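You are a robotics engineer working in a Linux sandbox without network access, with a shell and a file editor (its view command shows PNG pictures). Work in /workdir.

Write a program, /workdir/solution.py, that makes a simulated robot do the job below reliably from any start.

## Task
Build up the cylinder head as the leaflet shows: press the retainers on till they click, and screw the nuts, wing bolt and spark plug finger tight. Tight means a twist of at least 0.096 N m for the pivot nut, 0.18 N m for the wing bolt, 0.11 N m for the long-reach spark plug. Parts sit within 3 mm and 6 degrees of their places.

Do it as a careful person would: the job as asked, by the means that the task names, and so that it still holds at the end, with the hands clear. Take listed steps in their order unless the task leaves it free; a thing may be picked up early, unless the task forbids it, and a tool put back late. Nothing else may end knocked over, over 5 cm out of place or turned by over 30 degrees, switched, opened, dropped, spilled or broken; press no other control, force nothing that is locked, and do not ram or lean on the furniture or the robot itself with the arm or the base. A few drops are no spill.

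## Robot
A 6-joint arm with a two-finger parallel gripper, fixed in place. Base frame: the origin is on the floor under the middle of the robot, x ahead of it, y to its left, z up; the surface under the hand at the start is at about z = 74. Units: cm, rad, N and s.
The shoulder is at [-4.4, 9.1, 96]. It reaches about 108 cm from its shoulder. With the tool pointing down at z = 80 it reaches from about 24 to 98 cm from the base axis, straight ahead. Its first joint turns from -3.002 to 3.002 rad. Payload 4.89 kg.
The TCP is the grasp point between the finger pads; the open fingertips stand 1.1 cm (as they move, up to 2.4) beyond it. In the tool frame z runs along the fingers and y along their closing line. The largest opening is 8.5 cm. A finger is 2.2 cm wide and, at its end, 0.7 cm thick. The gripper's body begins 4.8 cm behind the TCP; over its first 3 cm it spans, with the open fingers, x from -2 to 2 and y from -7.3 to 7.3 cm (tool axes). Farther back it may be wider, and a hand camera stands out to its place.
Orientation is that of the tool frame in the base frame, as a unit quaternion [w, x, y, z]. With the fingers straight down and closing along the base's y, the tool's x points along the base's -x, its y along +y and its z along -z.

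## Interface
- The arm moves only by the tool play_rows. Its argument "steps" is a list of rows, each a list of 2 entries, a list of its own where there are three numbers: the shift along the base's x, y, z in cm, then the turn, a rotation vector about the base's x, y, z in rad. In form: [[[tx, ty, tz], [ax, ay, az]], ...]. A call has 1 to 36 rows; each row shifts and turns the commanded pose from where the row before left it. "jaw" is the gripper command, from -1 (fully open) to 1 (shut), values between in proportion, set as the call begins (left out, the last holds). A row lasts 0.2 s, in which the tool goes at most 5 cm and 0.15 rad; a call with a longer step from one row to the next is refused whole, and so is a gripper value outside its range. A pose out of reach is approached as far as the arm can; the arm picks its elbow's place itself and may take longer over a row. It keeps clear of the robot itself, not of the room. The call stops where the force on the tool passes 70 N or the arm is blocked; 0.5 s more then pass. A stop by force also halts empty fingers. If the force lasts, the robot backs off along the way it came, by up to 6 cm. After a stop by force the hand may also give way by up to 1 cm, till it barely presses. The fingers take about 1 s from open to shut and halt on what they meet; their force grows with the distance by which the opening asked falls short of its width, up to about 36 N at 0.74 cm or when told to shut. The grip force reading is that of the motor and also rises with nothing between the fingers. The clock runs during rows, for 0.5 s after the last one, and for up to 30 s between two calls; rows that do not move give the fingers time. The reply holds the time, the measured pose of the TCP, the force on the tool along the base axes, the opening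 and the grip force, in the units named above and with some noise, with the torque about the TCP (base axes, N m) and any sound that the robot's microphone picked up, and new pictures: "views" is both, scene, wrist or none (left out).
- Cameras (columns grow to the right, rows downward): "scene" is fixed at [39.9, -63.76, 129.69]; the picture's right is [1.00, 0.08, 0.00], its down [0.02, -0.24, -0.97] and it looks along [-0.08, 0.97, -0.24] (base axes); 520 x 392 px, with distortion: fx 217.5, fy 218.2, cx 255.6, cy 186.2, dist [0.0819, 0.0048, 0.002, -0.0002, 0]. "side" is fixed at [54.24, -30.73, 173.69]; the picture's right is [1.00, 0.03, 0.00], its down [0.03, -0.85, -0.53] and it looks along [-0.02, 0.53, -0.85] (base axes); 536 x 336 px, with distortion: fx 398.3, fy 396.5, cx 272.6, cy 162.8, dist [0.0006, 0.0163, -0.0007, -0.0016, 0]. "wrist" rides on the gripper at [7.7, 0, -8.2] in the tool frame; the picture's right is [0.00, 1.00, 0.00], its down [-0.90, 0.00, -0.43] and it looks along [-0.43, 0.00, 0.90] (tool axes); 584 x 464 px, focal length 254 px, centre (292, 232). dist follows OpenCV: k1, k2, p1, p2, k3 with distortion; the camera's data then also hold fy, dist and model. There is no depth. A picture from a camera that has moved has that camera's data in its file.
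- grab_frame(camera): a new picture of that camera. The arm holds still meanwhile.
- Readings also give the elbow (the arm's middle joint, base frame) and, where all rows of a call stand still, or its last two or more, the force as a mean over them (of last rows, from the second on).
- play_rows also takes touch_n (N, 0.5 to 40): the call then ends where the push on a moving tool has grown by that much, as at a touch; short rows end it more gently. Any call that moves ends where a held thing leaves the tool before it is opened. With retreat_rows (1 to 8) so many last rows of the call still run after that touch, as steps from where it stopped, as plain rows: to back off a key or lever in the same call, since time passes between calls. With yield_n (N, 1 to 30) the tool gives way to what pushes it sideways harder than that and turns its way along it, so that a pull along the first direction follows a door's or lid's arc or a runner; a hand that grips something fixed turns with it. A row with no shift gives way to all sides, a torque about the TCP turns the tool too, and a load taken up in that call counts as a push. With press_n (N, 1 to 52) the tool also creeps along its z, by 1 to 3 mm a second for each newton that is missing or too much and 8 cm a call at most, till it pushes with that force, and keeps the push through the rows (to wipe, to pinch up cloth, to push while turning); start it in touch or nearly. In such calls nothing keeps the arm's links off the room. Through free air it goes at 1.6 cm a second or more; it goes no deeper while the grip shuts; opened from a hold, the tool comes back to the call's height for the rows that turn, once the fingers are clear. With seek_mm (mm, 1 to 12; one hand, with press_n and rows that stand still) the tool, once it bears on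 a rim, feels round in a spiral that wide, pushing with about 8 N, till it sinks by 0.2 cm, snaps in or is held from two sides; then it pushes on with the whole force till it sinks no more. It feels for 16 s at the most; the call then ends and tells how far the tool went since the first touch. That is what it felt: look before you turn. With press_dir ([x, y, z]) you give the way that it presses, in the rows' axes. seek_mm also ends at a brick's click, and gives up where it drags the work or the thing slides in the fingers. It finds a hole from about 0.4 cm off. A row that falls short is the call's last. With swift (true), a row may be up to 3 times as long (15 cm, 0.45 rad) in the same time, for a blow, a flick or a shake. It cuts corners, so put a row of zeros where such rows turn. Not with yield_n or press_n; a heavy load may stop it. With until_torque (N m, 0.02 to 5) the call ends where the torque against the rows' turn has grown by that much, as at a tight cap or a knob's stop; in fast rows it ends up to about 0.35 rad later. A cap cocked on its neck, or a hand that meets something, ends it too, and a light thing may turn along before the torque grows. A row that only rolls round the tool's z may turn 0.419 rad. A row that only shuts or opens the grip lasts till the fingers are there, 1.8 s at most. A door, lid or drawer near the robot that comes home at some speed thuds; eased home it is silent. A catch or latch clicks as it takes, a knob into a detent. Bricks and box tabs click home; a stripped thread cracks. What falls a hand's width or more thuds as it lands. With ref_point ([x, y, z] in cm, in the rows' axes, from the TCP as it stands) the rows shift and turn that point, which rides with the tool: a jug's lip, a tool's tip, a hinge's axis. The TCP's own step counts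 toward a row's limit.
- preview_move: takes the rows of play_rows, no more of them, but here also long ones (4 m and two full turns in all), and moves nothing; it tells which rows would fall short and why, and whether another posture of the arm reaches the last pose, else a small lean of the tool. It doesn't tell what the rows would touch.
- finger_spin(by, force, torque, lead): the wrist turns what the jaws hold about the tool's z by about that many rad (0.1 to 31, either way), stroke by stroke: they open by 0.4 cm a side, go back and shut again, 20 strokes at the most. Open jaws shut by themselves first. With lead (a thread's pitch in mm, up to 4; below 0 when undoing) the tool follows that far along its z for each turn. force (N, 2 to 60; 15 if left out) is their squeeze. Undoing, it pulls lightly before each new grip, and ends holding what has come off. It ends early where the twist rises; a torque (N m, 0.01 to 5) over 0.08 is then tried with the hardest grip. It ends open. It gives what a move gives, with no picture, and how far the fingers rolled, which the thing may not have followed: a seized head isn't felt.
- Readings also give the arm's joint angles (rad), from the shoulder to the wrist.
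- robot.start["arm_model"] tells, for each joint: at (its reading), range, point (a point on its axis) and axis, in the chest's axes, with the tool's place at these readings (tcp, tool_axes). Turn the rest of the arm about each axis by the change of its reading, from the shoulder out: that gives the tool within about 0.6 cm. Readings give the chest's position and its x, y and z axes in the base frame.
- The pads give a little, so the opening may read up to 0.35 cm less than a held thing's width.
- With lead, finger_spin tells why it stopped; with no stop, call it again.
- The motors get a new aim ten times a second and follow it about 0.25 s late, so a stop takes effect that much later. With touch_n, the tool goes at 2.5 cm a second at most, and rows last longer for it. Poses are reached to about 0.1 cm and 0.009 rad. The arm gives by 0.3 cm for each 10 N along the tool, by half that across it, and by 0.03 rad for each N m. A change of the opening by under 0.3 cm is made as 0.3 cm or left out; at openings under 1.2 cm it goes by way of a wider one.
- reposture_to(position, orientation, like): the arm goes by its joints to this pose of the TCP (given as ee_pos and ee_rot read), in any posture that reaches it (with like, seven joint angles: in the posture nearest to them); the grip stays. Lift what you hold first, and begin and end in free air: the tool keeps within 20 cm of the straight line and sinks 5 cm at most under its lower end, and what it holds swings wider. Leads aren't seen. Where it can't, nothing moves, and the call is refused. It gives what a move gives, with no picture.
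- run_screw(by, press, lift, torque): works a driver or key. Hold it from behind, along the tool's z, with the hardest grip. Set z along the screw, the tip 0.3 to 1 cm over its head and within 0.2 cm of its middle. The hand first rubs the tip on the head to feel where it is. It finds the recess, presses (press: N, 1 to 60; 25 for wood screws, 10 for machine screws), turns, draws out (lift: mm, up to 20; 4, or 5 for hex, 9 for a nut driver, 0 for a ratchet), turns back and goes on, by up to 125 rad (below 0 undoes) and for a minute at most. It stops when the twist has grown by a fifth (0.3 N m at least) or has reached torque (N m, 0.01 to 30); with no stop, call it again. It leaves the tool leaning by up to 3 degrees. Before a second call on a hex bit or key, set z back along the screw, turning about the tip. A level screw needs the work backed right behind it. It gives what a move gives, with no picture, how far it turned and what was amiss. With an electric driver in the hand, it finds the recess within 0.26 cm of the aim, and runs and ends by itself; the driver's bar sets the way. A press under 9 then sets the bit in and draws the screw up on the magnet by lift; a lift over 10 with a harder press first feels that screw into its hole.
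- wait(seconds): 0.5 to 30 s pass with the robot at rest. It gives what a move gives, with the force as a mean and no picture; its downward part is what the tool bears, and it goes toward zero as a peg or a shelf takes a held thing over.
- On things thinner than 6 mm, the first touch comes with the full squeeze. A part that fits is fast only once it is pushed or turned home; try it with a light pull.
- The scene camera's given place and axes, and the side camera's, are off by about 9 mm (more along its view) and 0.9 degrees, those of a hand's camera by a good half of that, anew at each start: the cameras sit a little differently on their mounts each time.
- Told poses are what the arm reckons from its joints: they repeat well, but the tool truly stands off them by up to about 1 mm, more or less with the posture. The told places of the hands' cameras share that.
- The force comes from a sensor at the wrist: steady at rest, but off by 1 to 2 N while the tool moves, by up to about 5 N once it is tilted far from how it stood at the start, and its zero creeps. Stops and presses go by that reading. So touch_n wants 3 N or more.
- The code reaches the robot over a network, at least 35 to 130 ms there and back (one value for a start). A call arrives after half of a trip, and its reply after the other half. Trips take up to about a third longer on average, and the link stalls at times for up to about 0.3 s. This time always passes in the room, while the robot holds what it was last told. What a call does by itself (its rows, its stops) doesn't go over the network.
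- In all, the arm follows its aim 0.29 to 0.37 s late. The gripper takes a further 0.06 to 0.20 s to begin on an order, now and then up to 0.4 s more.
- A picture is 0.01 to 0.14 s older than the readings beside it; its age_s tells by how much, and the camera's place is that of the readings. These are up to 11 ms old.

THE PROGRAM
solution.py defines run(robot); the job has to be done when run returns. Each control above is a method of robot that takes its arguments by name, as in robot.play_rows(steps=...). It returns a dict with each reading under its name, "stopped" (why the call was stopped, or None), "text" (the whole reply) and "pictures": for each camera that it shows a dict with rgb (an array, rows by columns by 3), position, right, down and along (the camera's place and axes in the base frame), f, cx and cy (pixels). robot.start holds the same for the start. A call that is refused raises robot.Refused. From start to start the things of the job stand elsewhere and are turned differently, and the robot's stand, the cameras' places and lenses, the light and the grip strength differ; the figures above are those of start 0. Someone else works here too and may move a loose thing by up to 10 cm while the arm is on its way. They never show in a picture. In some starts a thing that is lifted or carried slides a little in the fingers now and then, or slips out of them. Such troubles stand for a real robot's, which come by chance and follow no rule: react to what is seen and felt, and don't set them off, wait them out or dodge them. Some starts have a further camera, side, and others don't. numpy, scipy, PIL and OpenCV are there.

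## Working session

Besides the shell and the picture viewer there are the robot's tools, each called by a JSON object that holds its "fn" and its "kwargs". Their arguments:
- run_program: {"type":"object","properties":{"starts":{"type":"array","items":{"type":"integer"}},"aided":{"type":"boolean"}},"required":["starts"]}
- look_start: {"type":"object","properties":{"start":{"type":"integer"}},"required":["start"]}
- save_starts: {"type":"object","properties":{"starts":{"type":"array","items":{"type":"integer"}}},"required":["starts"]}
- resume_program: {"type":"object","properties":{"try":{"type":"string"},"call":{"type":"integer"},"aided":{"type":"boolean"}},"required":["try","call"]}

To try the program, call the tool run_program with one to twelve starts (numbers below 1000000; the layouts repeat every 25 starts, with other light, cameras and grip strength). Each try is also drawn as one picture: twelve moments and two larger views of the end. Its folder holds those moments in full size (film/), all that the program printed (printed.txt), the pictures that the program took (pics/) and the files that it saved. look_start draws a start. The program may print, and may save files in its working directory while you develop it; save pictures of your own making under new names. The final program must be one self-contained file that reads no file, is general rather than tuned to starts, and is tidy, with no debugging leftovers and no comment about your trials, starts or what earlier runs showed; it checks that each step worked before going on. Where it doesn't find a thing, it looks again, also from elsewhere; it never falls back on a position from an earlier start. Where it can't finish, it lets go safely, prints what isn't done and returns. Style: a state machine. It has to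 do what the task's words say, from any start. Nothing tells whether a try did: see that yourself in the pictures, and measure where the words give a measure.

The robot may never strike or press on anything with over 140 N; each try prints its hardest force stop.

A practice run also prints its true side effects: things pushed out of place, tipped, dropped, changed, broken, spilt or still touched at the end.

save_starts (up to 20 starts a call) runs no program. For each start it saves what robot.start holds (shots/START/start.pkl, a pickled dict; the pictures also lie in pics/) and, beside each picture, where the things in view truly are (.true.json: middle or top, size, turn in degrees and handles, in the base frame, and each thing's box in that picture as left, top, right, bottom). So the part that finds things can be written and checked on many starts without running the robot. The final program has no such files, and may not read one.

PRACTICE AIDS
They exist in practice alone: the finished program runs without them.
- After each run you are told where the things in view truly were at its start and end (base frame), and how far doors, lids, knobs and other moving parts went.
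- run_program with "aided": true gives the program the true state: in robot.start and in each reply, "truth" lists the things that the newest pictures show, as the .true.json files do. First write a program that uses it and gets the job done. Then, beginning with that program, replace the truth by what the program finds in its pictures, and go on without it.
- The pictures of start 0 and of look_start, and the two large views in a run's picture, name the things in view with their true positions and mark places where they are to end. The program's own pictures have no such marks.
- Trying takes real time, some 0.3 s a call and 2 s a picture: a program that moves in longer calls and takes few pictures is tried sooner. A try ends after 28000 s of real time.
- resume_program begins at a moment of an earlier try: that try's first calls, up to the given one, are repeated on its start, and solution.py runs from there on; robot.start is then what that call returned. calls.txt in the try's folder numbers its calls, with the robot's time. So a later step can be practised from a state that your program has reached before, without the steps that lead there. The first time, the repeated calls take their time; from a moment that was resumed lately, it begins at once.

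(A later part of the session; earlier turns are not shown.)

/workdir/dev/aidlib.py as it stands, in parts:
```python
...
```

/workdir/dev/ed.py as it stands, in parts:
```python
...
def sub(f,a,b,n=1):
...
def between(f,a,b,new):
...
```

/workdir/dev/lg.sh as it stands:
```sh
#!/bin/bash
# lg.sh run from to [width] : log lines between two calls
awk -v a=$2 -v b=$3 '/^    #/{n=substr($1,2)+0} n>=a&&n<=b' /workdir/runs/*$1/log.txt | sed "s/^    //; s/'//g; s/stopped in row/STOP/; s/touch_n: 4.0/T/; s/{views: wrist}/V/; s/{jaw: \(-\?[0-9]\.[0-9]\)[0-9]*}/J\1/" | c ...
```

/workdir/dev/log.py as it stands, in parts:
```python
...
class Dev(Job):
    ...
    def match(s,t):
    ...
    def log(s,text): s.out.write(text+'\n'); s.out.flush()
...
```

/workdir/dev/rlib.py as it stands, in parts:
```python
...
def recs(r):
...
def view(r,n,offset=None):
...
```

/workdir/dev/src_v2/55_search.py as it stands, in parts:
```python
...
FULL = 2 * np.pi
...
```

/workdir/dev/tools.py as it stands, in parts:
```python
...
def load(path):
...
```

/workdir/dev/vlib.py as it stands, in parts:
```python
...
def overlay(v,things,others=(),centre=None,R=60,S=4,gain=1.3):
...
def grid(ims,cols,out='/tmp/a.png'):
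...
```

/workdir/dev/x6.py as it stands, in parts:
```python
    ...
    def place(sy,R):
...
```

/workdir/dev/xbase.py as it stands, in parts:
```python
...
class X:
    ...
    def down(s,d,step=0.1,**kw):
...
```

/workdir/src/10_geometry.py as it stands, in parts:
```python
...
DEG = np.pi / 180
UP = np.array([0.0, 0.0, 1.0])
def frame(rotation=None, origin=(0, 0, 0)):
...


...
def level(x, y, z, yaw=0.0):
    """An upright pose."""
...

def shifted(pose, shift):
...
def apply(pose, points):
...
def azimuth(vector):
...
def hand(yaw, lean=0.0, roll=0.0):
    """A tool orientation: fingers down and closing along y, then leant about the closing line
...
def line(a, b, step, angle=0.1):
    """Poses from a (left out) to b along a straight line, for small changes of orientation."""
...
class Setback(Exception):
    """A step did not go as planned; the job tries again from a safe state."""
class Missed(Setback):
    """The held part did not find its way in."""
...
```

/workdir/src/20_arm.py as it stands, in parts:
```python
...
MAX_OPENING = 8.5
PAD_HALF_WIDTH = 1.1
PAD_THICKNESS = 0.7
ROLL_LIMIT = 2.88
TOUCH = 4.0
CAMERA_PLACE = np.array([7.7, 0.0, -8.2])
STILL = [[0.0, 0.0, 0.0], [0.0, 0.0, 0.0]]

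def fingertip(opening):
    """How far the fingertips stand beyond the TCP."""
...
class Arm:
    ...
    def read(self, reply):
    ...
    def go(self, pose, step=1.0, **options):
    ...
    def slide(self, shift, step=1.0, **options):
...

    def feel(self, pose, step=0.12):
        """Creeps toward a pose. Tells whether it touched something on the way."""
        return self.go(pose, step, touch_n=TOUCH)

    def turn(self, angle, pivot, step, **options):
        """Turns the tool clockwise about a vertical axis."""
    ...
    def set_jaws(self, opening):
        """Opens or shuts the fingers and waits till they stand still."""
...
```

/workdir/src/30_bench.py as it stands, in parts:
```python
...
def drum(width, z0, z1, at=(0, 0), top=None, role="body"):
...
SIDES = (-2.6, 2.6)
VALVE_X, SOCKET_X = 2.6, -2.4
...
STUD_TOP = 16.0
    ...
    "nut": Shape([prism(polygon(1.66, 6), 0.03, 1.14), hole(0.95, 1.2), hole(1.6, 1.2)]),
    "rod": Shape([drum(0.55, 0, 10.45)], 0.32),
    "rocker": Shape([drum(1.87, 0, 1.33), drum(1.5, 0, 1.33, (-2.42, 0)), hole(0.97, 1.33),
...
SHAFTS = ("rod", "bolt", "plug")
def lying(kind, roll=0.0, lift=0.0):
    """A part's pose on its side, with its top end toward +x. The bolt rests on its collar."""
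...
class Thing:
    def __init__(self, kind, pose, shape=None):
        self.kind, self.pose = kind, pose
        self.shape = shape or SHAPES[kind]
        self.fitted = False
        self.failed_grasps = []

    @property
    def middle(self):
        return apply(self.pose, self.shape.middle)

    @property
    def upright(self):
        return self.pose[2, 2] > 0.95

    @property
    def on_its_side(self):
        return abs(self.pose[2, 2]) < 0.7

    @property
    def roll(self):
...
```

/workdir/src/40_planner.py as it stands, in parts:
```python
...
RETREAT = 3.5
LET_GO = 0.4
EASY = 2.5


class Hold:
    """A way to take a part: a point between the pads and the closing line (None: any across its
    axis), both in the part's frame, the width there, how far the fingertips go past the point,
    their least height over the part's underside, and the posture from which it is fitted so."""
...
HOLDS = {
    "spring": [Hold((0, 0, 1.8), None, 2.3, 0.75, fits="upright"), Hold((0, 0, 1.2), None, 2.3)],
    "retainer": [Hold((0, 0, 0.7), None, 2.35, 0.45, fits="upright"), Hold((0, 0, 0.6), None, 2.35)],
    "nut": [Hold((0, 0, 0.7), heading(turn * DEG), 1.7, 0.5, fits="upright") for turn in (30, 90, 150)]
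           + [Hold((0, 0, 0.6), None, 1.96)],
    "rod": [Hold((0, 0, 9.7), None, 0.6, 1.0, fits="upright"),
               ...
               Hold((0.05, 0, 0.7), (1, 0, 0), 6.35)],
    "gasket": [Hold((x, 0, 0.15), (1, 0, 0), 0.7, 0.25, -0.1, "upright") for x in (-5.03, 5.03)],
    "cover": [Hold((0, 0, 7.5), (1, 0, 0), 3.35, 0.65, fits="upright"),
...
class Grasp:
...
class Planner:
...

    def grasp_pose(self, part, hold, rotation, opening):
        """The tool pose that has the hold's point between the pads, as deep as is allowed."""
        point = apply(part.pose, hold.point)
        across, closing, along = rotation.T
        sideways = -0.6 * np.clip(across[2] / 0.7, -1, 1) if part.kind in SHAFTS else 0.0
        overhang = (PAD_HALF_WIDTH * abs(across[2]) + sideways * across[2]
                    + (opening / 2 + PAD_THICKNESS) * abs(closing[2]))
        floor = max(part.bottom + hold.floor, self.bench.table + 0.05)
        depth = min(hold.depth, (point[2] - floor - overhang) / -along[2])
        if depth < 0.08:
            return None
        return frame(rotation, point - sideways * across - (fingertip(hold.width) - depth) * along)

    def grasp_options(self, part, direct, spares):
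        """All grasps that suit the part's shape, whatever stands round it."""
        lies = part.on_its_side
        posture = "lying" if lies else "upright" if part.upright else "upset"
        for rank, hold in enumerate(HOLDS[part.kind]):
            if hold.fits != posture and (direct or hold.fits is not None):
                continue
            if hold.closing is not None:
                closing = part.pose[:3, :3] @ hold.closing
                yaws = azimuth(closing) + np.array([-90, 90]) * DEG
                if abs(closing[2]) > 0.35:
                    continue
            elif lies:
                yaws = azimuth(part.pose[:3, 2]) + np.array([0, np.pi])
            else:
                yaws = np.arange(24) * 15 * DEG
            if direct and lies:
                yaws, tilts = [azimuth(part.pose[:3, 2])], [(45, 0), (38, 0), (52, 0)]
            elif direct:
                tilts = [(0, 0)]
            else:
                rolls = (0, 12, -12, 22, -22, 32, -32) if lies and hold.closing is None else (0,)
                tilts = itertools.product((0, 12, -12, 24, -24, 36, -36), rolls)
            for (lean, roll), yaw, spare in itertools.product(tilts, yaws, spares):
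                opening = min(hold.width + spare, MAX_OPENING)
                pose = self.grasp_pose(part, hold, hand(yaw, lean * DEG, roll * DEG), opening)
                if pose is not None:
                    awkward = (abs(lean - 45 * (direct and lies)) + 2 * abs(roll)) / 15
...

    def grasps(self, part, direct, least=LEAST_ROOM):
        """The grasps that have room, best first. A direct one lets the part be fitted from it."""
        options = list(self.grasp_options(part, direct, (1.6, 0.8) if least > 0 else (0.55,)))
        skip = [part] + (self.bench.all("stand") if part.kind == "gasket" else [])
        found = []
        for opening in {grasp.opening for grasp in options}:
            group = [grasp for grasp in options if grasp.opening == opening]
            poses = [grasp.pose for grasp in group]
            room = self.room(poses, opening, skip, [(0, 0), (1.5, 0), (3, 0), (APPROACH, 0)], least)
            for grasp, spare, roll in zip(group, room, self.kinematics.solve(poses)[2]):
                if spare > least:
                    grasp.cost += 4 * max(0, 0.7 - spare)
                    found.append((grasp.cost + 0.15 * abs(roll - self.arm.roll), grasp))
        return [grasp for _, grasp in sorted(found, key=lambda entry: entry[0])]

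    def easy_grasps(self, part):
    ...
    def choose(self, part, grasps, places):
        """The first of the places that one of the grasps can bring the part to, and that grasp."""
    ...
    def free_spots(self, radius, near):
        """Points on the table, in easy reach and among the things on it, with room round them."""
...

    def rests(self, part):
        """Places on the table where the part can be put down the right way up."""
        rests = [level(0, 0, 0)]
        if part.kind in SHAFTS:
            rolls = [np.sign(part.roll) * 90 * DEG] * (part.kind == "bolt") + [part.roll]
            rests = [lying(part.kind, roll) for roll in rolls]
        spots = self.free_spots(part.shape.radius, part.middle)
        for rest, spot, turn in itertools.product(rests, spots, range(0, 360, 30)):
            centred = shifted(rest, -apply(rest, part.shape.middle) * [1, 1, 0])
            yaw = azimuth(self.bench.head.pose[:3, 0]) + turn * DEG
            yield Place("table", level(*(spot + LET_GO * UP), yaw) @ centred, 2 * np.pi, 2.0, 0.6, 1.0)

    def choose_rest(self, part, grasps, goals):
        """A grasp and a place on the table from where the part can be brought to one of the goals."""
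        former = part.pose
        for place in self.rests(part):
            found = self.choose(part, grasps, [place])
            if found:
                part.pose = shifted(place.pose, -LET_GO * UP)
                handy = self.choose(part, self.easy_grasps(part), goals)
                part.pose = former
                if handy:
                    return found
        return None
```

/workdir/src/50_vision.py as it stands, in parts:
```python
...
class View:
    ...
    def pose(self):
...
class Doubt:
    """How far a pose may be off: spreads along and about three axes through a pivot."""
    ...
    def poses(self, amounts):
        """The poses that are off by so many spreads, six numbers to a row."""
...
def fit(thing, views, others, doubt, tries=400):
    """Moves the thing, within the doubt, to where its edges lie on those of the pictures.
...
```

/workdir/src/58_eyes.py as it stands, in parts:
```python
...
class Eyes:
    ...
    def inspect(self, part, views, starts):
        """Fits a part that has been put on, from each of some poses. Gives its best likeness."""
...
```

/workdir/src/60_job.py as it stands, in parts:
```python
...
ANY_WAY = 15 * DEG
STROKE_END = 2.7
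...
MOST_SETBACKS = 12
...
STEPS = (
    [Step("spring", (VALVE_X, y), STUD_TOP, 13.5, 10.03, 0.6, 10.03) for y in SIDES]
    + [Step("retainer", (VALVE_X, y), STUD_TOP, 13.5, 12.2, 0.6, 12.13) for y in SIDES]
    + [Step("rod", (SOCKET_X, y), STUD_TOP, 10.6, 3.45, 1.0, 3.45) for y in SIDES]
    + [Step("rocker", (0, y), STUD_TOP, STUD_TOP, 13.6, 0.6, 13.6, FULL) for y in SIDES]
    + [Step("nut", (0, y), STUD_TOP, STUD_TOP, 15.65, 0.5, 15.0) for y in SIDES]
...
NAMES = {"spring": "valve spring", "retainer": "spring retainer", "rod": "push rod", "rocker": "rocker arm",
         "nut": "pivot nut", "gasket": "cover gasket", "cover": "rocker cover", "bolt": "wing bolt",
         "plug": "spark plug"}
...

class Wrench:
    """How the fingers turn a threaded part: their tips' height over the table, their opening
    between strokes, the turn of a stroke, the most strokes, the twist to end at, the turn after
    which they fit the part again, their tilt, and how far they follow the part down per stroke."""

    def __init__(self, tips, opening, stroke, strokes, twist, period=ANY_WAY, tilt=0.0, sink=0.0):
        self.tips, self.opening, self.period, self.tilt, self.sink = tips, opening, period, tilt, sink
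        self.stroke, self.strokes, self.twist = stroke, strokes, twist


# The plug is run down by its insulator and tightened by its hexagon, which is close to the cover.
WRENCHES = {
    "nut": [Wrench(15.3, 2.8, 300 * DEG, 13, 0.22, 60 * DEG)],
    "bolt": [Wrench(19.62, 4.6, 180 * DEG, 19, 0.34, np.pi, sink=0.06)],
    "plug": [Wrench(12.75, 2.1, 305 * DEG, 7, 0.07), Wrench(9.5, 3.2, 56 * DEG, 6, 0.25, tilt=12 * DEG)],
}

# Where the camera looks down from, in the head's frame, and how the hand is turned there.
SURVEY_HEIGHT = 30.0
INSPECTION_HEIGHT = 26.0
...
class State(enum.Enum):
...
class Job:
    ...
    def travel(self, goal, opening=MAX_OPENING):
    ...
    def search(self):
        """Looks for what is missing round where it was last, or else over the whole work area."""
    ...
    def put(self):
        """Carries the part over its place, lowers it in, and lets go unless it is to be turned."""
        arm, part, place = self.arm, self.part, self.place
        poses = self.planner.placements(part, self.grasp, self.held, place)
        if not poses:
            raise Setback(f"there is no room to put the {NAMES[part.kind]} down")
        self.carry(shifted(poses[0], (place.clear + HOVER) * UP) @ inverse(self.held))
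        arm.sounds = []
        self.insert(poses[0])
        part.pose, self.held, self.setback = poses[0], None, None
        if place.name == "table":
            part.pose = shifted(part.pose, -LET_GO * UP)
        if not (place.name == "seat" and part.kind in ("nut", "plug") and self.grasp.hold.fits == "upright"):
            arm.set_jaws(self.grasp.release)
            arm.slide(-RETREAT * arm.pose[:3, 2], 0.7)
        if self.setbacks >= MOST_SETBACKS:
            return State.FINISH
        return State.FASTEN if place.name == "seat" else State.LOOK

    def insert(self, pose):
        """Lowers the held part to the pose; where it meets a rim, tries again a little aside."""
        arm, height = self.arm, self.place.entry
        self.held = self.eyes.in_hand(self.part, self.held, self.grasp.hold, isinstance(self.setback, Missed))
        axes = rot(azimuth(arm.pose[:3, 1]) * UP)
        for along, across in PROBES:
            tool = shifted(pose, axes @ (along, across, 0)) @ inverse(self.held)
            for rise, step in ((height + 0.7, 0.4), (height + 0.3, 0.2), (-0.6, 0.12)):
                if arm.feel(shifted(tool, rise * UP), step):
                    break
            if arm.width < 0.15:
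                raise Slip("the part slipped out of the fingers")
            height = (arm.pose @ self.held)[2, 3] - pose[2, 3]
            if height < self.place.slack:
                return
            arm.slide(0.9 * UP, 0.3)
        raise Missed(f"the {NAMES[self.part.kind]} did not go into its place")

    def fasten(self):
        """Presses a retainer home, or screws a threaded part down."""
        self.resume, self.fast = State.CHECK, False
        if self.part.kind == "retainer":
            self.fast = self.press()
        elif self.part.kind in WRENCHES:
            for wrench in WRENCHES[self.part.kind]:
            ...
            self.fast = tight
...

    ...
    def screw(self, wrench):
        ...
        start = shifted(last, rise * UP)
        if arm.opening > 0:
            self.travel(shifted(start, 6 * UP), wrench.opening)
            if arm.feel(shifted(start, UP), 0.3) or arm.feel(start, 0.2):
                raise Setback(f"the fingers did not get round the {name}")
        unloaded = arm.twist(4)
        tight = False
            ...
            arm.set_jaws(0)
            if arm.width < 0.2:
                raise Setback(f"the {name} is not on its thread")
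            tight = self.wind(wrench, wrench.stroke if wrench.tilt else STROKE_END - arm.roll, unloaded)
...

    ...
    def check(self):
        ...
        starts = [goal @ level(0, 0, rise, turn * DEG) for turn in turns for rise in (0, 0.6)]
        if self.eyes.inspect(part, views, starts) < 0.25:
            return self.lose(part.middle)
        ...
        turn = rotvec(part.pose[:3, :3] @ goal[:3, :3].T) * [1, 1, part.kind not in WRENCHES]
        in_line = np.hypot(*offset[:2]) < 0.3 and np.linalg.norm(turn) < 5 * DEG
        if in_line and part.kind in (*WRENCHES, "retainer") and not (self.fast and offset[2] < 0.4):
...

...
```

```bash
cd /workdir; python - <<'E'
import re,glob
for f in sorted(glob.glob('runs/033_*/log.txt')):
    L=open(f).read().split('\n')
    for i,l in enumerate(L):
        if l.startswith('INS nut seat'):
            prev=[x for x in L[:i] if x.startswith('HAND')][-1]
            rows=[x for x in L[i-1:i+16] if x.startswith('    #')]
            out=[]
            for x in rows:
                m=re.search(r'#(\d+).*p\((.*?)\) w(\S+) f\((.*?)\) tq(\S+) r(\S+)',x)
                if 'until_torque' in x or 'touch' in x or 'jaw' in x: out.append('%s z%s f%s'%('T' if 'touch' in x else 'U' if 'until' in x else 'J',m[2].split(',')[2],m[4]))
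            print(f[13:17],l[21:],prev[prev.index(' err'):prev.index(' err')+24],' | '.join(out[:4]))
E
```

```text
t302 d(0.01,0.03,0.20)  err (0.02,0.04,-0.00) t T z92.51 f0.10,-0.30,-0.10 | J z92.51 f-0.19,-0.24,-0.22 | U z92.46 f0.00,-0.80,-3.40 | J z92.56 f0.31,-0.46,-1.10
t302 d(0.06,0.02,0.18)  err (0.05,-0.02,0.05) t T z92.47 f0.30,-0.50,0.10 | J z92.47 f-0.16,-0.43,-0.13 | U z92.41 f-1.70,2.30,-2.50 | J z92.41 f0.02,0.08,-0.20
t306 d(0.07,-0.00,0.07)  err (-0.09,-0.02,0.16)  T z92.32 f0.20,0.10,-0.10 | J z92.32 f-0.27,0.03,-0.19 | U z92.27 f4.70,2.10,-3.30 | J z92.27 f-0.22,-0.03,-0.53
t306 d(0.06,0.01,0.13)  err (0.00,-0.00,0.09) t T z92.01 f-0.40,-0.20,0.30 | J z92.01 f2.10,-0.89,-0.60 | U z91.96 f5.50,2.50,-3.80 | J z91.96 f-0.36,0.00,-0.74
t307 d(0.01,-0.03,0.18)  err (0.00,0.02,-0.06) t T z92.47 f0.50,-0.20,-0.50 | J z92.47 f0.20,-0.22,-0.52 | U z92.43 f4.20,5.80,-3.10 | J z92.43 f0.18,0.22,-0.26
t307 d(0.05,0.00,0.08)  err (-0.00,0.05,0.08) t T z92.26 f0.50,0.50,0.10 | J z92.49 f0.71,0.14,0.63 | U z92.48 f1.40,3.00,1.60 | J z92.39 f0.49,0.99,0.42
t311 d(0.03,0.01,0.19)  err (0.00,0.11,-0.08) t T z92.54 f0.10,-0.10,0.20 | J z92.54 f0.04,0.01,0.00 | U z92.49 f1.00,-3.30,-3.50 | J z92.49 f0.32,-0.16,0.08
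t311 d(0.01,0.00,0.20)  err (0.08,0.10,-0.11) t T z92.53 f0.60,0.00,-0.10 | J z92.53 f0.69,-0.12,-0.04 | U z92.45 f11.30,0.70,-4.40 | J z92.45 f0.74,0.06,-0.49
t312 d(0.03,-0.00,0.20)  err (-0.03,-0.02,0.04)  T z92.44 f0.80,0.20,0.30 | J z92.44 f0.38,0.15,0.33 | U z92.37 f-2.40,-3.60,-1.70 | J z92.38 f-0.31,0.12,-0.07
t312 d(-0.02,-0.04,0.22)  err (0.06,0.03,-0.01) t T z92.52 f0.10,0.20,0.70 | J z92.52 f0.11,0.19,0.38 | U z92.47 f0.60,0.00,-2.70 | J z92.52 f0.39,-0.06,-0.94
t315 d(-0.16,0.13,0.46)  err (0.32,0.02,-0.27) t T z93.08 f-1.40,-0.80,-3.60 | J z93.24 f-0.19,-0.16,-0.13 | U z93.25 f-0.50,0.10,0.20 | J z93.25 f-0.47,0.08,0.33
t315 d(0.05,0.02,0.17)  err (0.01,-0.04,-0.01)  T z92.39 f-0.50,0.00,0.70 | J z92.39 f-0.52,-0.02,0.41 | U z92.34 f-1.00,0.10,-2.40 | J z92.37 f-0.79,0.14,-0.29
t316 d(0.02,-0.02,0.21)  err (0.04,-0.04,0.05) t T z92.48 f-0.30,0.10,0.20 | J z92.48 f-0.33,0.35,0.14 | U z92.40 f5.60,5.50,-3.40 | J z92.40 f-0.48,0.50,-0.07
t316 d(0.02,-0.02,0.20)  err (0.10,0.01,-0.01) t T z92.44 f-0.20,0.30,0.20 | J z92.44 f-0.44,0.23,0.01 | U z92.38 f5.60,5.00,-3.20 | J z92.38 f-0.66,0.14,0.13
t317 d(-0.02,-0.00,0.25)  err (0.05,0.12,-0.02) t T z92.56 f0.50,-0.50,0.60 | J z92.56 f0.23,-0.20,0.76 | U z92.50 f1.70,2.20,-2.70 | J z92.50 f-0.13,-0.92,-0.09
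t317 d(-0.03,0.01,0.24)  err (-0.01,0.10,0.00) t T z92.54 f0.40,0.00,0.60 | J z92.54 f-0.14,-0.13,0.45 | U z92.50 f1.30,2.80,-2.60 | J z92.50 f-0.20,-0.37,0.20
t318 d(-0.01,-0.03,0.23)  err (0.02,-0.04,-0.06)  T z92.51 f-0.10,0.20,-0.20 | J z92.51 f0.11,0.23,-0.11 | U z92.46 f-0.10,-0.10,-3.40 | J z92.57 f0.11,-0.01,-1.30
t318 d(0.00,-0.03,0.20)  err (0.03,-0.01,0.02) t T z92.54 f-0.10,0.00,0.10 | J z92.54 f-0.33,0.37,-0.20 | U z92.49 f0.50,0.20,-2.90 | J z92.54 f-0.01,-0.10,-0.89
t320 d(-0.01,0.03,0.20)  err (0.07,-0.00,0.07) t T z92.45 f1.00,-0.70,0.60 | J z92.45 f0.99,-0.77,0.34 | U z92.40 f4.70,-0.30,-2.40 | J z92.40 f0.29,-0.15,0.30
t320 d(0.01,0.02,0.19)  err (0.08,-0.05,0.10) t T z92.45 f0.70,-0.20,0.80 | J z92.45 f0.97,0.04,0.66 | U z92.39 f7.40,0.50,-3.00 | J z92.39 f0.44,0.01,0.75
t321 d(-0.00,0.02,0.17)  err (0.03,-0.10,0.01) t T z92.37 f-0.20,0.50,-0.20 | J z92.37 f-0.54,0.14,-0.14 | U z92.29 f3.10,2.30,-2.80 | J z92.30 f-0.03,0.09,-0.19
t321 d(0.00,0.01,0.17)  err (-0.01,-0.08,0.01)  T z92.43 f-0.70,0.20,-0.30 | J z92.43 f-0.34,0.22,-0.21 | U z92.38 f-0.30,0.30,-3.00 | J z92.47 f-0.31,0.26,-0.67
```

```bash
cd /workdir; dev/lg.sh 033_start307 364 387 130; echo; dev/lg.sh 033_start302 0 2000 130 | awk '/^INS nut/{c++} c==1' | head -24; cat runs/033_start307/calls.txt | sed -n 366,371p | cut -c1-300
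```

```text
#364 t900 n8 {touch_n: 15} p(76.87,54.69,80.65) w1.67 f(0.10,-0.10,-0.70) tq-0.03 r0.09  
== put #364 nut cpu 44
#365 t906 n23  p(51.84,55.69,94.16) w1.67 f(-0.10,-0.30,-0.10) tq-0.01 r-0.09  
#366 t906 n1 V p(51.85,55.69,94.18) w1.67 f(-0.07,-0.19,-0.07) tq-0.01 r-0.09  
HAND nut change(-0.08,0.02,-0.07) rot(0.01,0.00,0.01) prior-err (0.07,0.03,0.15) tilt 0/0 err (-0.00,0.05,0.08) tilt 0/0
#367 t908 n3 {T} p(51.92,55.60,93.24) w1.67 f(-0.30,0.30,-0.30) tq-0.02 r-0.10  
#368 t909 n3 {T} p(51.75,55.57,92.79) w1.67 f(0.00,0.50,0.20) tq-0.03 r-0.09  
#369 t911 n11 {T} p(51.88,55.58,92.26) w1.67 f(0.50,0.50,0.10) tq-0.02 r-0.09 STOP 7: the force on the tool chang 
INS nut seat calls 4 d(0.05,0.00,0.08)
== fasten #369 nut cpu 45
#370 t912 n1  p(51.78,55.58,92.50) w1.67 f(1.70,-0.72,-0.62) tq-0.03 r-0.09  
#371 t913 n1  p(51.80,55.53,92.49) w1.67 f(0.48,0.47,0.59) tq-0.02 r-0.09  
#372 t914 n1  p(51.80,55.53,92.49) w1.67 f(0.55,0.38,0.69) tq-0.02 r-0.09  
#373 t915 n1  p(51.81,55.53,92.49) w1.67 f(0.66,0.24,0.61) tq-0.03 r-0.09  
#374 t916 n1 J1.0 p(51.81,55.53,92.49) w1.67 f(0.71,0.14,0.63) tq-0.03 r-0.09  
#375 t916 n1  p(51.81,55.53,92.49) w1.67 f(0.74,0.15,0.61) tq-0.02 r-0.09  
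#376 t919 n10 {until_torque: 0.06} p(51.86,55.60,92.48) w1.67 f(1.40,3.00,1.60) tq-0.02 r2.70  
#377 t920 n1 J0.3 p(51.79,55.52,92.39) w2.81 f(0.49,0.99,0.42) tq-0.02 r2.70  [heard: thud]
NOTE heard: thud
#378 t924 n14  p(51.82,55.59,92.40) w2.81 f(-0.20,-0.10,-0.70) tq-0.02 r-2.54  
#379 t925 n1  p(51.77,55.58,91.85) w2.81 f(-0.10,-0.20,-0.10) tq-0.02 r-2.54  
#380 t926 n1 J1.0 p(51.79,55.59,91.84) w0.76 f(0.13,-0.07,-0.30) tq-0.05 r-2.54  
#381 t927 n1  p(51.79,55.59,91.84) w0.76 f(0.22,0.09,-0.16) tq0.04 r-2.54  
#382 t928 n18 {until_torque: 0.06} p(51.78,55.60,91.85) w0.76 f(0.00,-0.20,0.10) tq-0.37 r-2.52 STOP 2: the torque grew by the amo
#383 t929 n1  p(51.78,55.60,91.85) w0.72 f(0.20,-0.30,0.10) tq0.19 r-2.47  
#384 t930 n1  p(51.78,55.61,91.85) w0.72 f(0.00,-0.10,-0.10) tq0.25 r-2.44  
#385 t931 n1  p(51.77,55.61,91.85) w0.72 f(0.20,-0.10,-0.10) tq0.29 r-2.40  
#386 t932 n1 J0.3 p(51.77,55.61,91.85) w2.81 f(0.10,-0.10,-0.07) tq-0.03 r-2.40  
#387 t934 n8  p(51.73,55.61,97.85) w2.81 f(-0.30,-0.10,-0.70) tq-0.04 r-2.40  
== check #387 nut cpu 45

INS nut seat calls 4 d(0.01,0.03,0.20)
== fasten #304 nut cpu 46
#305 t803 n1  p(60.97,-7.56,92.51) w1.68 f(-0.09,-0.28,-0.08) tq0.04 r-0.12  
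#306 t804 n1  p(60.97,-7.56,92.51) w1.68 f(-0.20,-0.26,-0.18) tq0.05 r-0.12  
#307 t805 n1  p(60.97,-7.56,92.51) w1.68 f(-0.25,-0.24,-0.21) tq0.04 r-0.12  
#308 t806 n1  p(60.97,-7.56,92.51) w1.68 f(-0.21,-0.23,-0.25) tq0.05 r-0.12  
#309 t807 n1 J1.0 p(60.97,-7.56,92.51) w1.68 f(-0.19,-0.24,-0.22) tq0.06 r-0.12  
#310 t808 n1  p(60.97,-7.56,92.51) w1.68 f(-0.17,-0.27,-0.22) tq0.05 r-0.12  
#311 t811 n10 {until_torque: 0.06} p(61.02,-7.56,92.46) w1.68 f(0.00,-0.80,-3.40) tq0.08 r2.70  
#312 t812 n1 J0.3 p(61.01,-7.58,92.56) w2.79 f(0.31,-0.46,-1.10) tq0.05 r2.71  
#313 t816 n14  p(60.99,-7.59,92.54) w2.79 f(-0.20,-0.20,0.10) tq0.05 r-2.53  
#314 t817 n1  p(60.98,-7.58,91.79) w2.79 f(0.40,0.10,0.20) tq0.02 r-2.53  
#315 t818 n1 J1.0 p(60.97,-7.58,91.79) w1.68 f(0.39,0.10,0.07) tq0.03 r-2.53  
#316 t819 n1  p(60.97,-7.58,91.79) w1.68 f(0.46,0.16,0.07) tq0.03 r-2.53  
#317 t825 n18 {until_torque: 0.06} p(61.00,-7.58,91.70) w1.68 f(0.00,-0.70,0.30) tq0.02 r1.41 STOP 16: the torque grew by the amo 
#318 t826 n1  p(61.00,-7.58,91.69) w1.68 f(0.00,0.30,0.00) tq0.04 r1.47  
#319 t827 n1  p(61.00,-7.58,91.69) w1.68 f(0.00,-0.30,0.40) tq0.06 r1.53  
#320 t828 n1  p(61.00,-7.57,91.69) w1.68 f(0.30,-0.30,-0.30) tq0.04 r1.59  
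#321 t828 n1  p(61.00,-7.57,91.69) w1.68 f(-0.20,-0.10,-0.20) tq0.04 r1.65  
#322 t829 n1  p(61.00,-7.57,91.69) w1.68 f(0.20,-0.40,-0.40) tq0.06 r1.71  
#323 t830 n1  p(61.00,-7.57,91.69) w1.68 f(0.10,-0.30,-0.50) tq0.07 r1.77  
#324 t832 n4 {until_torque: 0.06} p(61.00,-7.58,91.67) w1.68 f(-0.30,-0.50,0.30) tq0.05 r2.70  
#325 t833 n1 J0.3 p(61.00,-7.57,91.67) w2.79 f(-0.39,-0.80,0.30) tq0.03 r2.70  
#326 t836 n14  p(61.01,-7.57,91.68) w2.79 f(-0.40,0.10,-0.40) tq0.04 r-2.54  
366 906.4 s play_rows
367 907.8 s play_rows
368 909.1 s play_rows
369 911.0 s play_rows
370 912.0 s play_rows
371 912.9 s play_rows
```

```bash
cd /workdir; python - <<'E'
import pickle,glob,numpy as np
for f in sorted(glob.glob('runs/033_*/views.pkl')):
    R=pickle.load(open(f,'rb')); seq=[]
    H=[p for k,p,_,_ in R[-1]['things'] if k=='head'][0]; hy=round(np.degrees(np.arctan2(H[1,0],H[0,0]))/45)*45
    last=None
    for d in R:
        if d['state']!='check': continue
        r=sorted([((np.linalg.inv(H)@np.r_[t['centre'],1])[:3].round(1).tolist(),round(t['yaw']+90-hy,1),t['tilt']) for t in d['truth'] if t['name'].startswith('rocker') and t['centre'][2]>85],key=lambda x:x[0][1])
        k=[k for k,p,fi,me in d['things'] if me]
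        s=' '.join('%s/%s'%(x[1],x[2]) for x in r)
        if r and s!=last: seq.append('%s:%s'%(k[0][:3] if k else '',s)); last=s
    print(f[14:17],' | '.join(seq))
E
```

```text
302 roc:0.0/0 | roc:0.0/0 -1.0/0
306 roc:0.0/0 | roc:0.0/0 1.0/0
307 roc:-1.0/0 | roc:-1.0/0 0.0/0
311 roc:0.0/0 | roc:0.0/0 0.0/0
312 roc:0.0/0 | roc:0.0/0 -1.0/0
315 roc:-4.0/0 | roc:-4.0/0 0.0/0
316 roc:0.0/0 | roc:0.0/0 1.0/0
317 roc:-1.0/0 | roc:-1.0/0 0.0/0
318 roc:0.0/0 | roc:0.0/0 0.0/0
319 
320 roc:0.0/0 | roc:0.0/0 1.0/0
321 roc:1.0/0 | roc:1.0/0 1.0/0
```

```bash
cd /workdir; grep -h "INSP" runs/033_*/log.txt | python -c "
import sys,re,numpy as np,collections
D=collections.defaultdict(list)
for l in sys.stdin:
    m=re.match(r'INSP (\w+) like (\S+) off\((.*?)\) rot\((.*?)\)',l)
    D[m[1]].append([float(m[2])]+[float(x) for x in m[3].split(',')]+[float(x) for x in m[4].split(',')])
np.set_printoptions(precision=2,suppress=True,linewidth=200)
for k,v in D.items():
    v=np.array(v); print(k,len(v),'like min',np.sort(v[:,0])[:3],'max|off,rot|',abs(v[v[:,0]>.25,1:]).max(0))
"; grep -n "rocker" runs/033_start315/log.txt | grep -v "^.*STOCK\|END" | cut -c1-170 | head -24
```

```text
spring 24 like min [0.76 0.76 0.76] max|off,rot| [0.1  0.08 0.08 0.26 0.16 0.  ]
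retainer 24 like min [0.61 0.62 0.62] max|off,rot| [0.03 0.04 0.2  0.09 0.07 0.  ]
rod 22 like min [0.26 0.28 0.28] max|off,rot| [0.06 0.06 0.13 0.18 0.22 0.  ]
rocker 22 like min [0.6  0.61 0.62] max|off,rot| [0.08 0.08 0.1  0.31 0.39 3.64]
nut 22 like min [0.11 0.49 0.53] max|off,rot| [ 0.03  0.02  0.08  0.11  0.24 35.22]
gasket 10 like min [0.73 0.75 0.76] max|off,rot| [0.13 0.1  0.12 0.67 0.37 0.53]
cover 10 like min [0.76 0.81 0.82] max|off,rot| [0.09 0.09 0.19 0.36 0.32 0.69]
bolt 10 like min [0.54 0.55 0.55] max|off,rot| [ 0.04  0.06  0.19  0.24  0.31 22.13]
plug 10 like min [0.39 0.42 0.48] max|off,rot| [0.07 0.04 0.05 0.59 0.72 2.02]
308:== choose #225 rocker cpu 39
309:== look #225 rocker cpu 39
312:CONF rocker True like 0.92 moved(-0.00,0.01,0.00) err (-0.03,-0.06,-0.00) tilt 0/0
313:== fetch #227 rocker cpu 39
314:PLAN rocker -> table hold 0 tilt 24 open 3.5 cost 1.6 cpu 0.1
317:CONF rocker True like 0.64 moved(-0.00,0.01,-0.01) err (-0.04,-0.05,-0.01) tilt 0/0
318:PLAN rocker -> table hold 0 tilt 24 open 3.5 cost 1.6 cpu 0.1
325:== put #235 rocker cpu 40
328:HAND rocker change(0.03,-0.03,-0.01) rot(-0.03,-0.15,-0.07) prior-err (-0.05,0.03,0.08) tilt 0/1 err (-0.02,0.00,0.07) tilt 0/1
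332:INS rocker table calls 4 d(0.01,0.04,-0.34)
335:== look #242 rocker cpu 40
338:CONF rocker True like 0.91 moved(0.07,0.03,0.00) err (-0.01,0.01,-0.07) tilt 0/0
339:== fetch #244 rocker cpu 40
340:PLAN rocker -> seat hold 0 tilt 0 open 3.5 cost 0.0 cpu 0.0
343:CONF rocker True like 0.56 moved(-0.00,-0.01,0.00) err (-0.01,-0.00,-0.07) tilt 0/0
344:PLAN rocker -> seat hold 0 tilt 0 open 3.5 cost 0.0 cpu 0.0
351:== put #252 rocker cpu 40
354:HAND rocker change(-0.08,-0.02,-0.07) rot(-0.02,0.03,-0.07) prior-err (-0.01,-0.03,0.15) tilt 0/2 err (-0.09,-0.05,0.08) tilt 0/2
358:INS rocker seat calls 4 d(-0.01,0.00,-0.01)
361:== fasten #259 rocker cpu 41
362:== check #259 rocker cpu 41
369:INSP rocker like 0.64 off(-0.02,-0.03,0.07) rot(-0.01,0.19,-3.64) err (0.07,-0.04,0.06) tilt 0/0 truth [60.9, -12.6, 88.3] y-94 t0
370:== choose #265 rocker cpu 41
371:== look #265 rocker cpu 41
```

```bash
cd /workdir; cat > /tmp/t1.py <<'E'
exec(open('dev/rlib.py').read())
for r in sorted(glob.glob('runs/033_*')):
    r=r[5:]; R=recs(r); ns=[d['n'] for d in R if d['state']=='check' and any(k=='rod' and me for k,_,_,me in d['things'])]
    out=[]
    for grp in (ns[:3],ns[-3:]):
        if len(grp)<3: continue
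        V=[view(r,n) for n in grp]; T=V[0].things; H=[t for t in T if t.kind=='head'][0]
        others=[t for t in T if t is not V[0].part and not (t.kind=='rod' and t.fitted)]
        for y in SIDES:
            t=Thing('rod',H.pose@level(SOCKET_X,y,3.45)); best=0
            for rise in (0,.6):
                t.pose=H.pose@level(SOCKET_X,y,3.45+rise)
                best=max(best,fit(t,V,others,Doubt(t.pose,t.middle,(.15,.15,.2),(.02,.02,0))))
            out.append(best)
    print(r,np.array(out))
    if r.endswith('302'):
        ims=[overlay(v,[t],others,t.middle+4*UP,45,5,1.15) for v in V]+[overlay(v,[],others,t.middle+4*UP,45,5,1.15) for v in V]; grid(ims,3)
E
python /tmp/t1.py
```

```text
033_start302 [0.44 0.01 0.57 0.42]
033_start306 [0.33 0.01 0.56 0.42]
033_start307 [0.26 0.   0.58 0.25]
033_start311 [0.28 0.03 0.4  0.35]
033_start312 [0.37 0.02 0.49 0.38]
033_start315 [0.36 0.06 0.5  0.4 ]
033_start316 [0.35 0.05 0.57 0.38]
033_start317 [0.26 0.   0.46 0.39]
033_start318 [0.46 0.   0.56 0.48]
033_start319 []
033_start320 [0.37 0.   0.53 0.29]
033_start321 [0.42 0.06 0.52 0.37]
```

View /tmp/a.png

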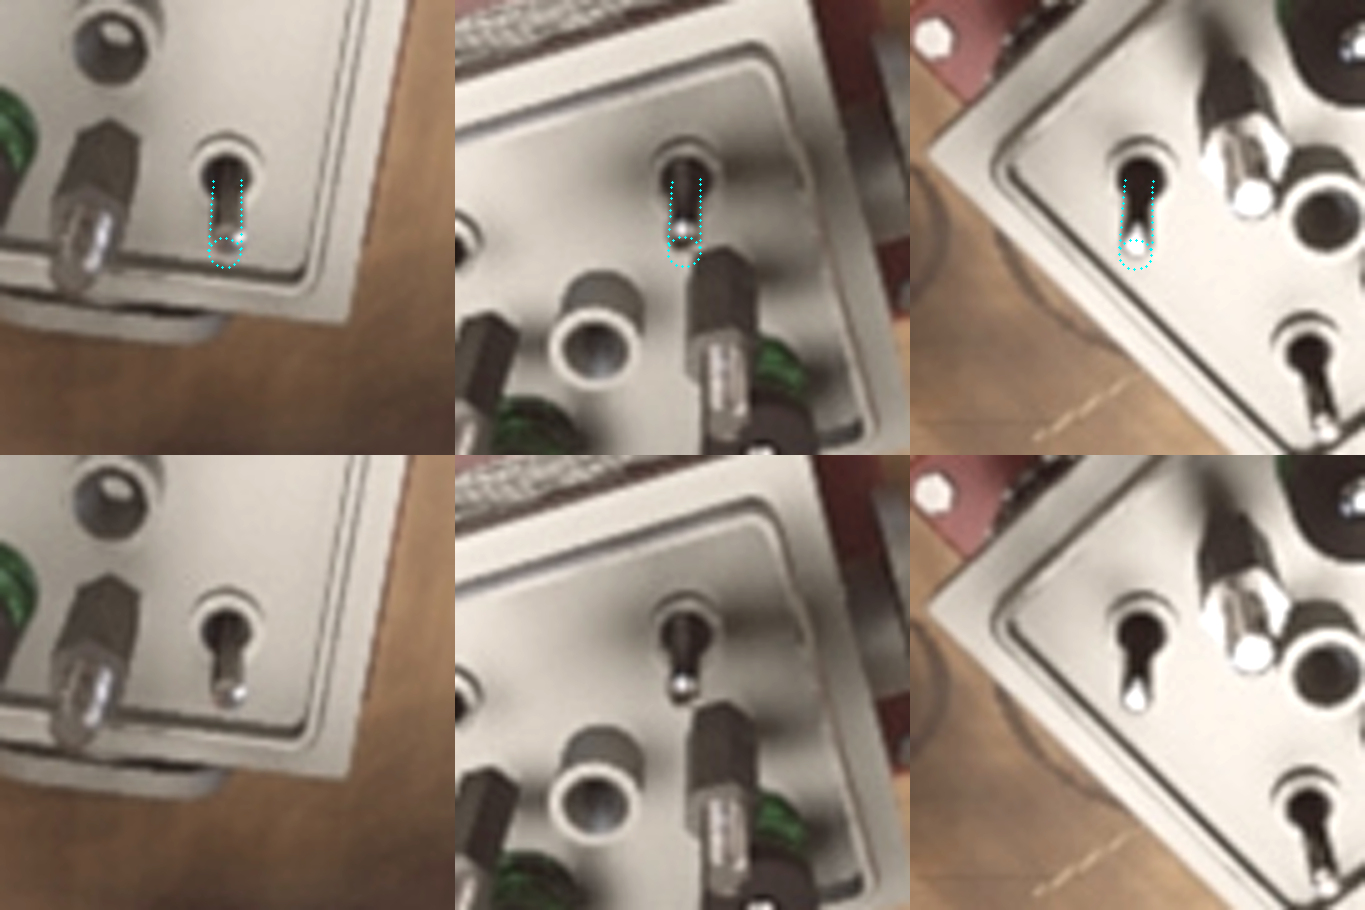

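```bash
cd /workdir; cp -r src dev/src_v3; python - <<'E'
exec(open('dev/ed.py').read())
B,P,J,A='src/30_bench.py','src/40_planner.py','src/60_job.py','src/20_arm.py'
sub(B,'drum(0.55, 0, 10.45)','drum(0.55, 0.2, 10.25)')
sub(A,'TOUCH = 4.0\n','TOUCH = 4.0\nFIRM_TOUCH = 9.0\n')
sub(A,'''    def feel(self, pose, step=0.12):
        """Creeps toward a pose. Tells whether it touched something on the way."""
        return self.go(pose, step, touch_n=TOUCH)''','''    def feel(self, pose, step=0.12, force=TOUCH):
        """Creeps toward a pose. Tells whether it touched something on the way."""
        return self.go(pose, step, touch_n=force)''')
between(P,'    def grasp_pose(','    def grasps(','''    def grasp_pose(self, part, hold, rotation, opening):
        """The tool pose that has the hold's point between the pads, as deep as is allowed. A point
        that lies low is taken by the lower corners of a leaning hand's pads."""
        point = apply(part.pose, hold.point)
        across, closing, along = rotation.T
        sine, cosine = abs(across[2]), -along[2]
        floor = max(part.bottom + hold.floor, self.bench.table + 0.05)
        height = point[2] - floor - (opening / 2 + PAD_THICKNESS) * abs(closing[2])
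        inset = PAD_HALF_WIDTH - 0.6 * min(sine / 0.7, 1) * (part.kind in SHAFTS)
        depth = min(hold.depth, (height - inset * sine) / cosine)
        if depth < 0.2 and sine > 0.1:
            depth = min(0.2, height / (sine + cosine))
            inset = min(inset, (height - depth * cosine) / sine)
        if depth < 0.13:
            return None
        sideways = (PAD_HALF_WIDTH - inset) * np.sign(across[2])
        return frame(rotation, point + sideways * across - (fingertip(hold.width) - depth) * along)

    def hand_angles(self, part, hold, direct):
        """Yaws, leans and rolls of a hand that closes the way the hold asks, and how awkward each is."""
        axis = part.pose[:3, 2]
        if direct and part.on_its_side:
            return [(azimuth(axis) + np.pi * behind, (-slant if behind else slant) * DEG, 0,
                     abs(slant - 45) / 15 + behind) for slant in SLANTS for behind in (0, 1)]
        if hold.closing is not None:
            closing = part.pose[:3, :3] @ hold.closing
            slope = np.arcsin(closing[2]) if abs(closing[2]) > 0.15 else 0.0
            ways = [(azimuth(closing) - side * 90 * DEG, side * slope) for side in (-1, 1)]
        elif abs(axis[2]) < 0.95:
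            ways = [(azimuth(axis) + turn, roll * DEG) for turn in (0, np.pi) for roll in ROLLS]
        else:
            ways = [(yaw * DEG, 0.0) for yaw in range(0, 360, 15)]
        return [(yaw, lean * DEG, roll, (abs(lean) + 2 * abs(roll) / DEG) / 15)
                for yaw, roll in ways for lean in ((0,) if direct else LEANS) if abs(roll) < 50 * DEG]

    def grasp_options(self, part, direct, spares):
        """All grasps that suit the part's shape, whatever stands round it."""
        posture = "lying" if part.on_its_side else "upright" if part.upright else "upset"
        for rank, hold in enumerate(HOLDS[part.kind]):
            if direct and hold.fits != posture:
                continue
            for (*angles, awkward), spare in itertools.product(self.hand_angles(part, hold, direct), spares):
                opening = min(hold.width + spare, MAX_OPENING)
                pose = self.grasp_pose(part, hold, hand(*angles), opening)
                if pose is not None:
                    awkward += 3 * sum(len(line(pose, failed, 0.5)) < 3 for failed in part.failed_grasps)
                    awkward += 0.2 * rank * (not direct) + (hold.fits not in (posture, None)) + (spare < 1)
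                    yield Grasp(pose, hold, opening, awkward)

''')
sub(P,'EASY = 2.5\n','''EASY = 2.5
# How the hand may stand to a part, in degrees; a slant is a lean over a lying part's top end.
LEANS = (0, 12, -12, 24, -24, 36, -36, 48, 58)
ROLLS = (0, 12, -12, 22, -22, 32, -32)
SLANTS = (45, 38, 52, 28, 16)
''')
sub(P,'Hold((x, 0, 0.15), (1, 0, 0), 0.7, 0.25, -0.1, "upright")','Hold((x, 0, 0.2), (1, 0, 0), 0.7, 0.3, -0.1, "upright")')
between(P,'    def rests(self, part)','        spots = self.free_spots(part','''    def rests(self, part):
        """Places on the table where the part can be put down the right way up, or on its side if
        it is upside down."""
        rests = [level(0, 0, 0)]
        if part.kind in SHAFTS:
            rolls = [np.sign(part.roll) * 90 * DEG] * (part.kind == "bolt") + [part.roll]
            rests = [lying(part.kind, roll) for roll in rolls]
        elif part.upside_down:
            rests = [lying(part.kind, roll * DEG) for roll in (0, 90, 180, 270)]
''')
sub(P,'''                handy = self.choose(part, self.easy_grasps(part), goals)
''','''                handy = former[2, 2] < -0.7 or self.choose(part, self.easy_grasps(part), goals)
''')
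sub(B,'''    @property
    def roll(self):''','''    @property
    def upside_down(self):
        return self.pose[2, 2] <= -0.7

    @property
    def roll(self):''')
# insertion
sub(J,'STUD_TOP, 13.5, 10.03, 0.6, 10.03)','STUD_TOP, 13.5, 10.03, 2.0, 10.03)')
sub(J,'STUD_TOP, 13.5, 12.2, 0.6, 12.13)','STUD_TOP, 13.5, 12.2, 0.7, 12.13)')
sub(J,'STUD_TOP, 10.6, 3.45, 1.0, 3.45)','STUD_TOP, 10.6, 3.45, 3.0, 3.45)')
sub(J,'STUD_TOP, STUD_TOP, 13.6, 0.6, 13.6, FULL)','STUD_TOP, STUD_TOP, 13.6, 1.2, 13.6, FULL)')
between(J,'''            for rise, step in ((height + 0.7''','''            if arm.width < 0.15''','''            if not any(arm.feel(shifted(tool, (height + rise) * UP), rise / 2 + 0.05) for rise in (0.7, 0.3)):
                arm.feel(shifted(tool, -0.6 * UP), force=TOUCH if self.place.name == "table" else FIRM_TOUCH)
''')
between(J,'''        self.insert(poses[0])
''','''        if self.setbacks >= MOST_SETBACKS:
            return State.FINISH
        return State.FASTEN if''','''        self.insert(poses[0])
        part.pose = shifted(poses[0], -LET_GO * UP) if place.name == "table" else poses[0]
        if place.name == "seat" and part.kind in ("nut", "plug") and self.grasp.hold.fits == "upright":
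            self.start_thread()
        self.held, self.setback = None, None
        arm.set_jaws(self.grasp.release)
        arm.slide(-RETREAT * arm.pose[:3, 2], 0.7)
''')
sub(J,'''    def fasten(self):''','''    def start_thread(self):
        """Turns the held part back and then on, under a light push, till a pull no longer lifts it."""
        arm = self.arm
        for _ in range(3):
            yaw = azimuth(arm.pose[:3, 0])
            for angle in (-np.pi / 2, np.pi):
                arm.turn(np.clip(arm.roll + angle, -STROKE_END, STROKE_END) - arm.roll, arm.pose[:3, 3], 0.3,
                         press_n=TOUCH)
            self.part.pose = self.part.pose @ level(0, 0, 0, azimuth(arm.pose[:3, 0]) - yaw)
            if arm.feel(shifted(arm.pose, 0.9 * UP)):
                return
            arm.feel(shifted(arm.pose, -1.4 * UP))
        raise Missed(f"the {NAMES[self.part.kind]} does not take its thread")

    def fasten(self):''')
sub(J,'''        if arm.opening > 0:
            self.travel(shifted(start, 6 * UP), wrench.opening)
            if arm.feel(shifted(start, UP), 0.3) or arm.feel(start, 0.2):
                raise Setback(f"the fingers did not get round the {name}")
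''','''        self.travel(shifted(start, 6 * UP), wrench.opening)
        if arm.feel(shifted(start, UP), 0.3) or arm.feel(start, 0.2):
            raise Setback(f"the fingers did not get round the {name}")
''')
sub(J,'if arm.width < 0.2:\n                raise Setback(f"the {name} is not on','if arm.width < wrench.width - 0.5:\n                raise Setback(f"the {name} is not on')
between(J,'class Wrench:','# Where the camera looks down','''class Wrench:
    """How the fingers turn a threaded part: their tips' height over the table, the part's width
    there, the turn of a stroke, the most strokes, the twist to end at, the turn after which they
    fit the part again, their tilt, and how far they follow the part down per stroke."""

    def __init__(self, tips, width, stroke, strokes, twist, period=ANY_WAY, tilt=0.0, sink=0.0):
        self.tips, self.width, self.opening = tips, width, width + 1.05
        self.stroke, self.strokes, self.twist = stroke, strokes, twist
        self.period, self.tilt, self.sink = period, tilt, sink


# The plug is run down by its insulator and tightened by its hexagon, which is close to the cover.
WRENCHES = {
    "nut": [Wrench(15.3, 1.7, 300 * DEG, 13, 0.22, 60 * DEG)],
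    "bolt": [Wrench(19.62, 3.55, 180 * DEG, 19, 0.34, np.pi, sink=0.06)],
    "plug": [Wrench(12.75, 1.1, 305 * DEG, 7, 0.07), Wrench(9.5, 2.15, 56 * DEG, 6, 0.25, tilt=12 * DEG)],
}

''')
sub(J,'if self.eyes.inspect(part, views, starts) < 0.25:','if self.eyes.inspect(part, views, starts) < (0.15 if part.kind == "rod" else 0.25):')
sub(J,'np.linalg.norm(turn) < 5 * DEG','np.linalg.norm(turn) < min(3 + self.setbacks, 5) * DEG')
E
grep -h "J1.0\|jaw': 1.0" -A1 runs/033_start302/log.txt | grep -o "w[0-9]\.[0-9]*" | sort | uniq -c | sort -k2 | awk '{printf "%s:%s ",$2,$1}'; echo; grep -h "^INS nut\|^INS plug\|^INS bolt" -B1 runs/033_*/log.txt | grep -o " r-\?[0-9]\.[0-9]*" | tr '\n' ' '; python dev/plan_test.py 0 25
```

```text
w0.00:1 w0.40:24 w0.60:4 w0.64:2 w1.12:8 w1.16:2 w1.23:2 w1.68:36 w1.89:4 w2.20:2 w2.24:2 w2.31:2 w2.37:2 w2.41:2 w3.56:2 w3.60:2 w4.60:2 
 r-0.12  r-0.02  r2.35  r1.54  r-1.31  r0.01  r0.09  r1.62  r-1.03  r0.09  r-0.09  r0.06  r-0.11  r1.42  r-1.40  r-1.20  r0.01  r0.09  r1.63  r-1.01  r0.06  r-0.12  r1.45  r-1.39  r-0.01  r0.07  r0.03  r-1.06  r0.09  r-0.10  r1.72  r-0.53  r-0.88  r0.01  r0.09  r-0.06  r0.06  r-0.97  r0.05  r-0.10  r1.74  r-1.01  r-1.03  r-0.01  r-0.77  r0.08  r2.44  r0.03  r-1.45 0 13.2s ['rocker:table(h0 t24 c1.6)>seat(h0 t0 c0.0)', 'rocker:table(h0 t12 c0.8)>seat(h0 t0 c0.0)']
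1 15.9s ['retainer:table(h0 t12 c0.8)>seat(h0 t0 c0.0)', 'rocker:table(h0 t24 c1.6)>seat(h0 t0 c0.0)', 'bolt:table(h2 t22 c5.0)>seat(h1 t45 c0.0)']
2 11.8s []
3 13.4s ['plug:table(h4 t17 c3.2)>seat(h1 t45 c0.0)']
4 12.3s ['plug:table(h0 t0 c3.9)>seat(h1 t45 c0.0)']
5 12.4s ['bolt:table(h2 t22 c5.0)>seat(h1 t45 c0.0)']
6 12.4s ['rocker:table(h0 t12 c0.8)>seat(h0 t0 c0.0)']
7 11.7s []
8 11.8s []
9 13.9s ['rocker:table(h0 t0 c0.0)>seat(h0 t0 c0.0)', 'bolt:table(h4 t0 c0.8)>seat(h1 t28 c1.1)']
10 12.8s ['plug:table(h5 t0 c1.0)>seat(h1 t45 c0.0)']
11 13.2s []
12 12.6s ['rocker:table(h3 t0 c0.8)>seat(h0 t0 c0.0)', 'nut:table(h3 t0 c0.9)>seat(h1 t0 c0.0)']
13 15.0s ['plug:table(h1 t0 c0.2)>seat(h1 t45 c0.0)']
14 13.0s ['rocker:table(h3 t0 c2.5)>seat(h0 t0 c0.0)', 'bolt:table(h1 t0 c0.2)>seat(h1 t16 c1.9)']
15 12.2s ['rocker:table(h0 t24 c1.6)>seat(h0 t0 c0.0)']
16 12.5s []
17 13.6s ['rocker:table(h3 t0 c0.9)>seat(h0 t0 c0.0)', 'plug:table(h1 t0 c0.2)>seat(h1 t45 c0.0)']
18 12.9s ['retainer:table(h0 t12 c0.8)>seat(h0 t0 c0.0)']
19 13.0s ['spring:table(h0 t12 c0.8)>seat(h0 t0 c0.0)']
20 12.5s []
21 14.2s ['retainer:table(h0 t12 c0.8)>seat(h0 t0 c0.0)', 'nut:table(h0 t12 c0.8)>seat(h1 t0 c0.0)', 'bolt:rack(h2 t28 c2.2)>seat(h0 t0 c0.0)']
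22 13.7s ['bolt:table(h4 t0 c0.8)>seat(h1 t45 c0.0)']
23 13.3s ['plug:table(h4 t0 c0.8)>seat(h1 t45 c0.0)']
24 11.8s ['bolt:table(h2 t12 c2.0)>seat(h1 t45 c0.0)']
```

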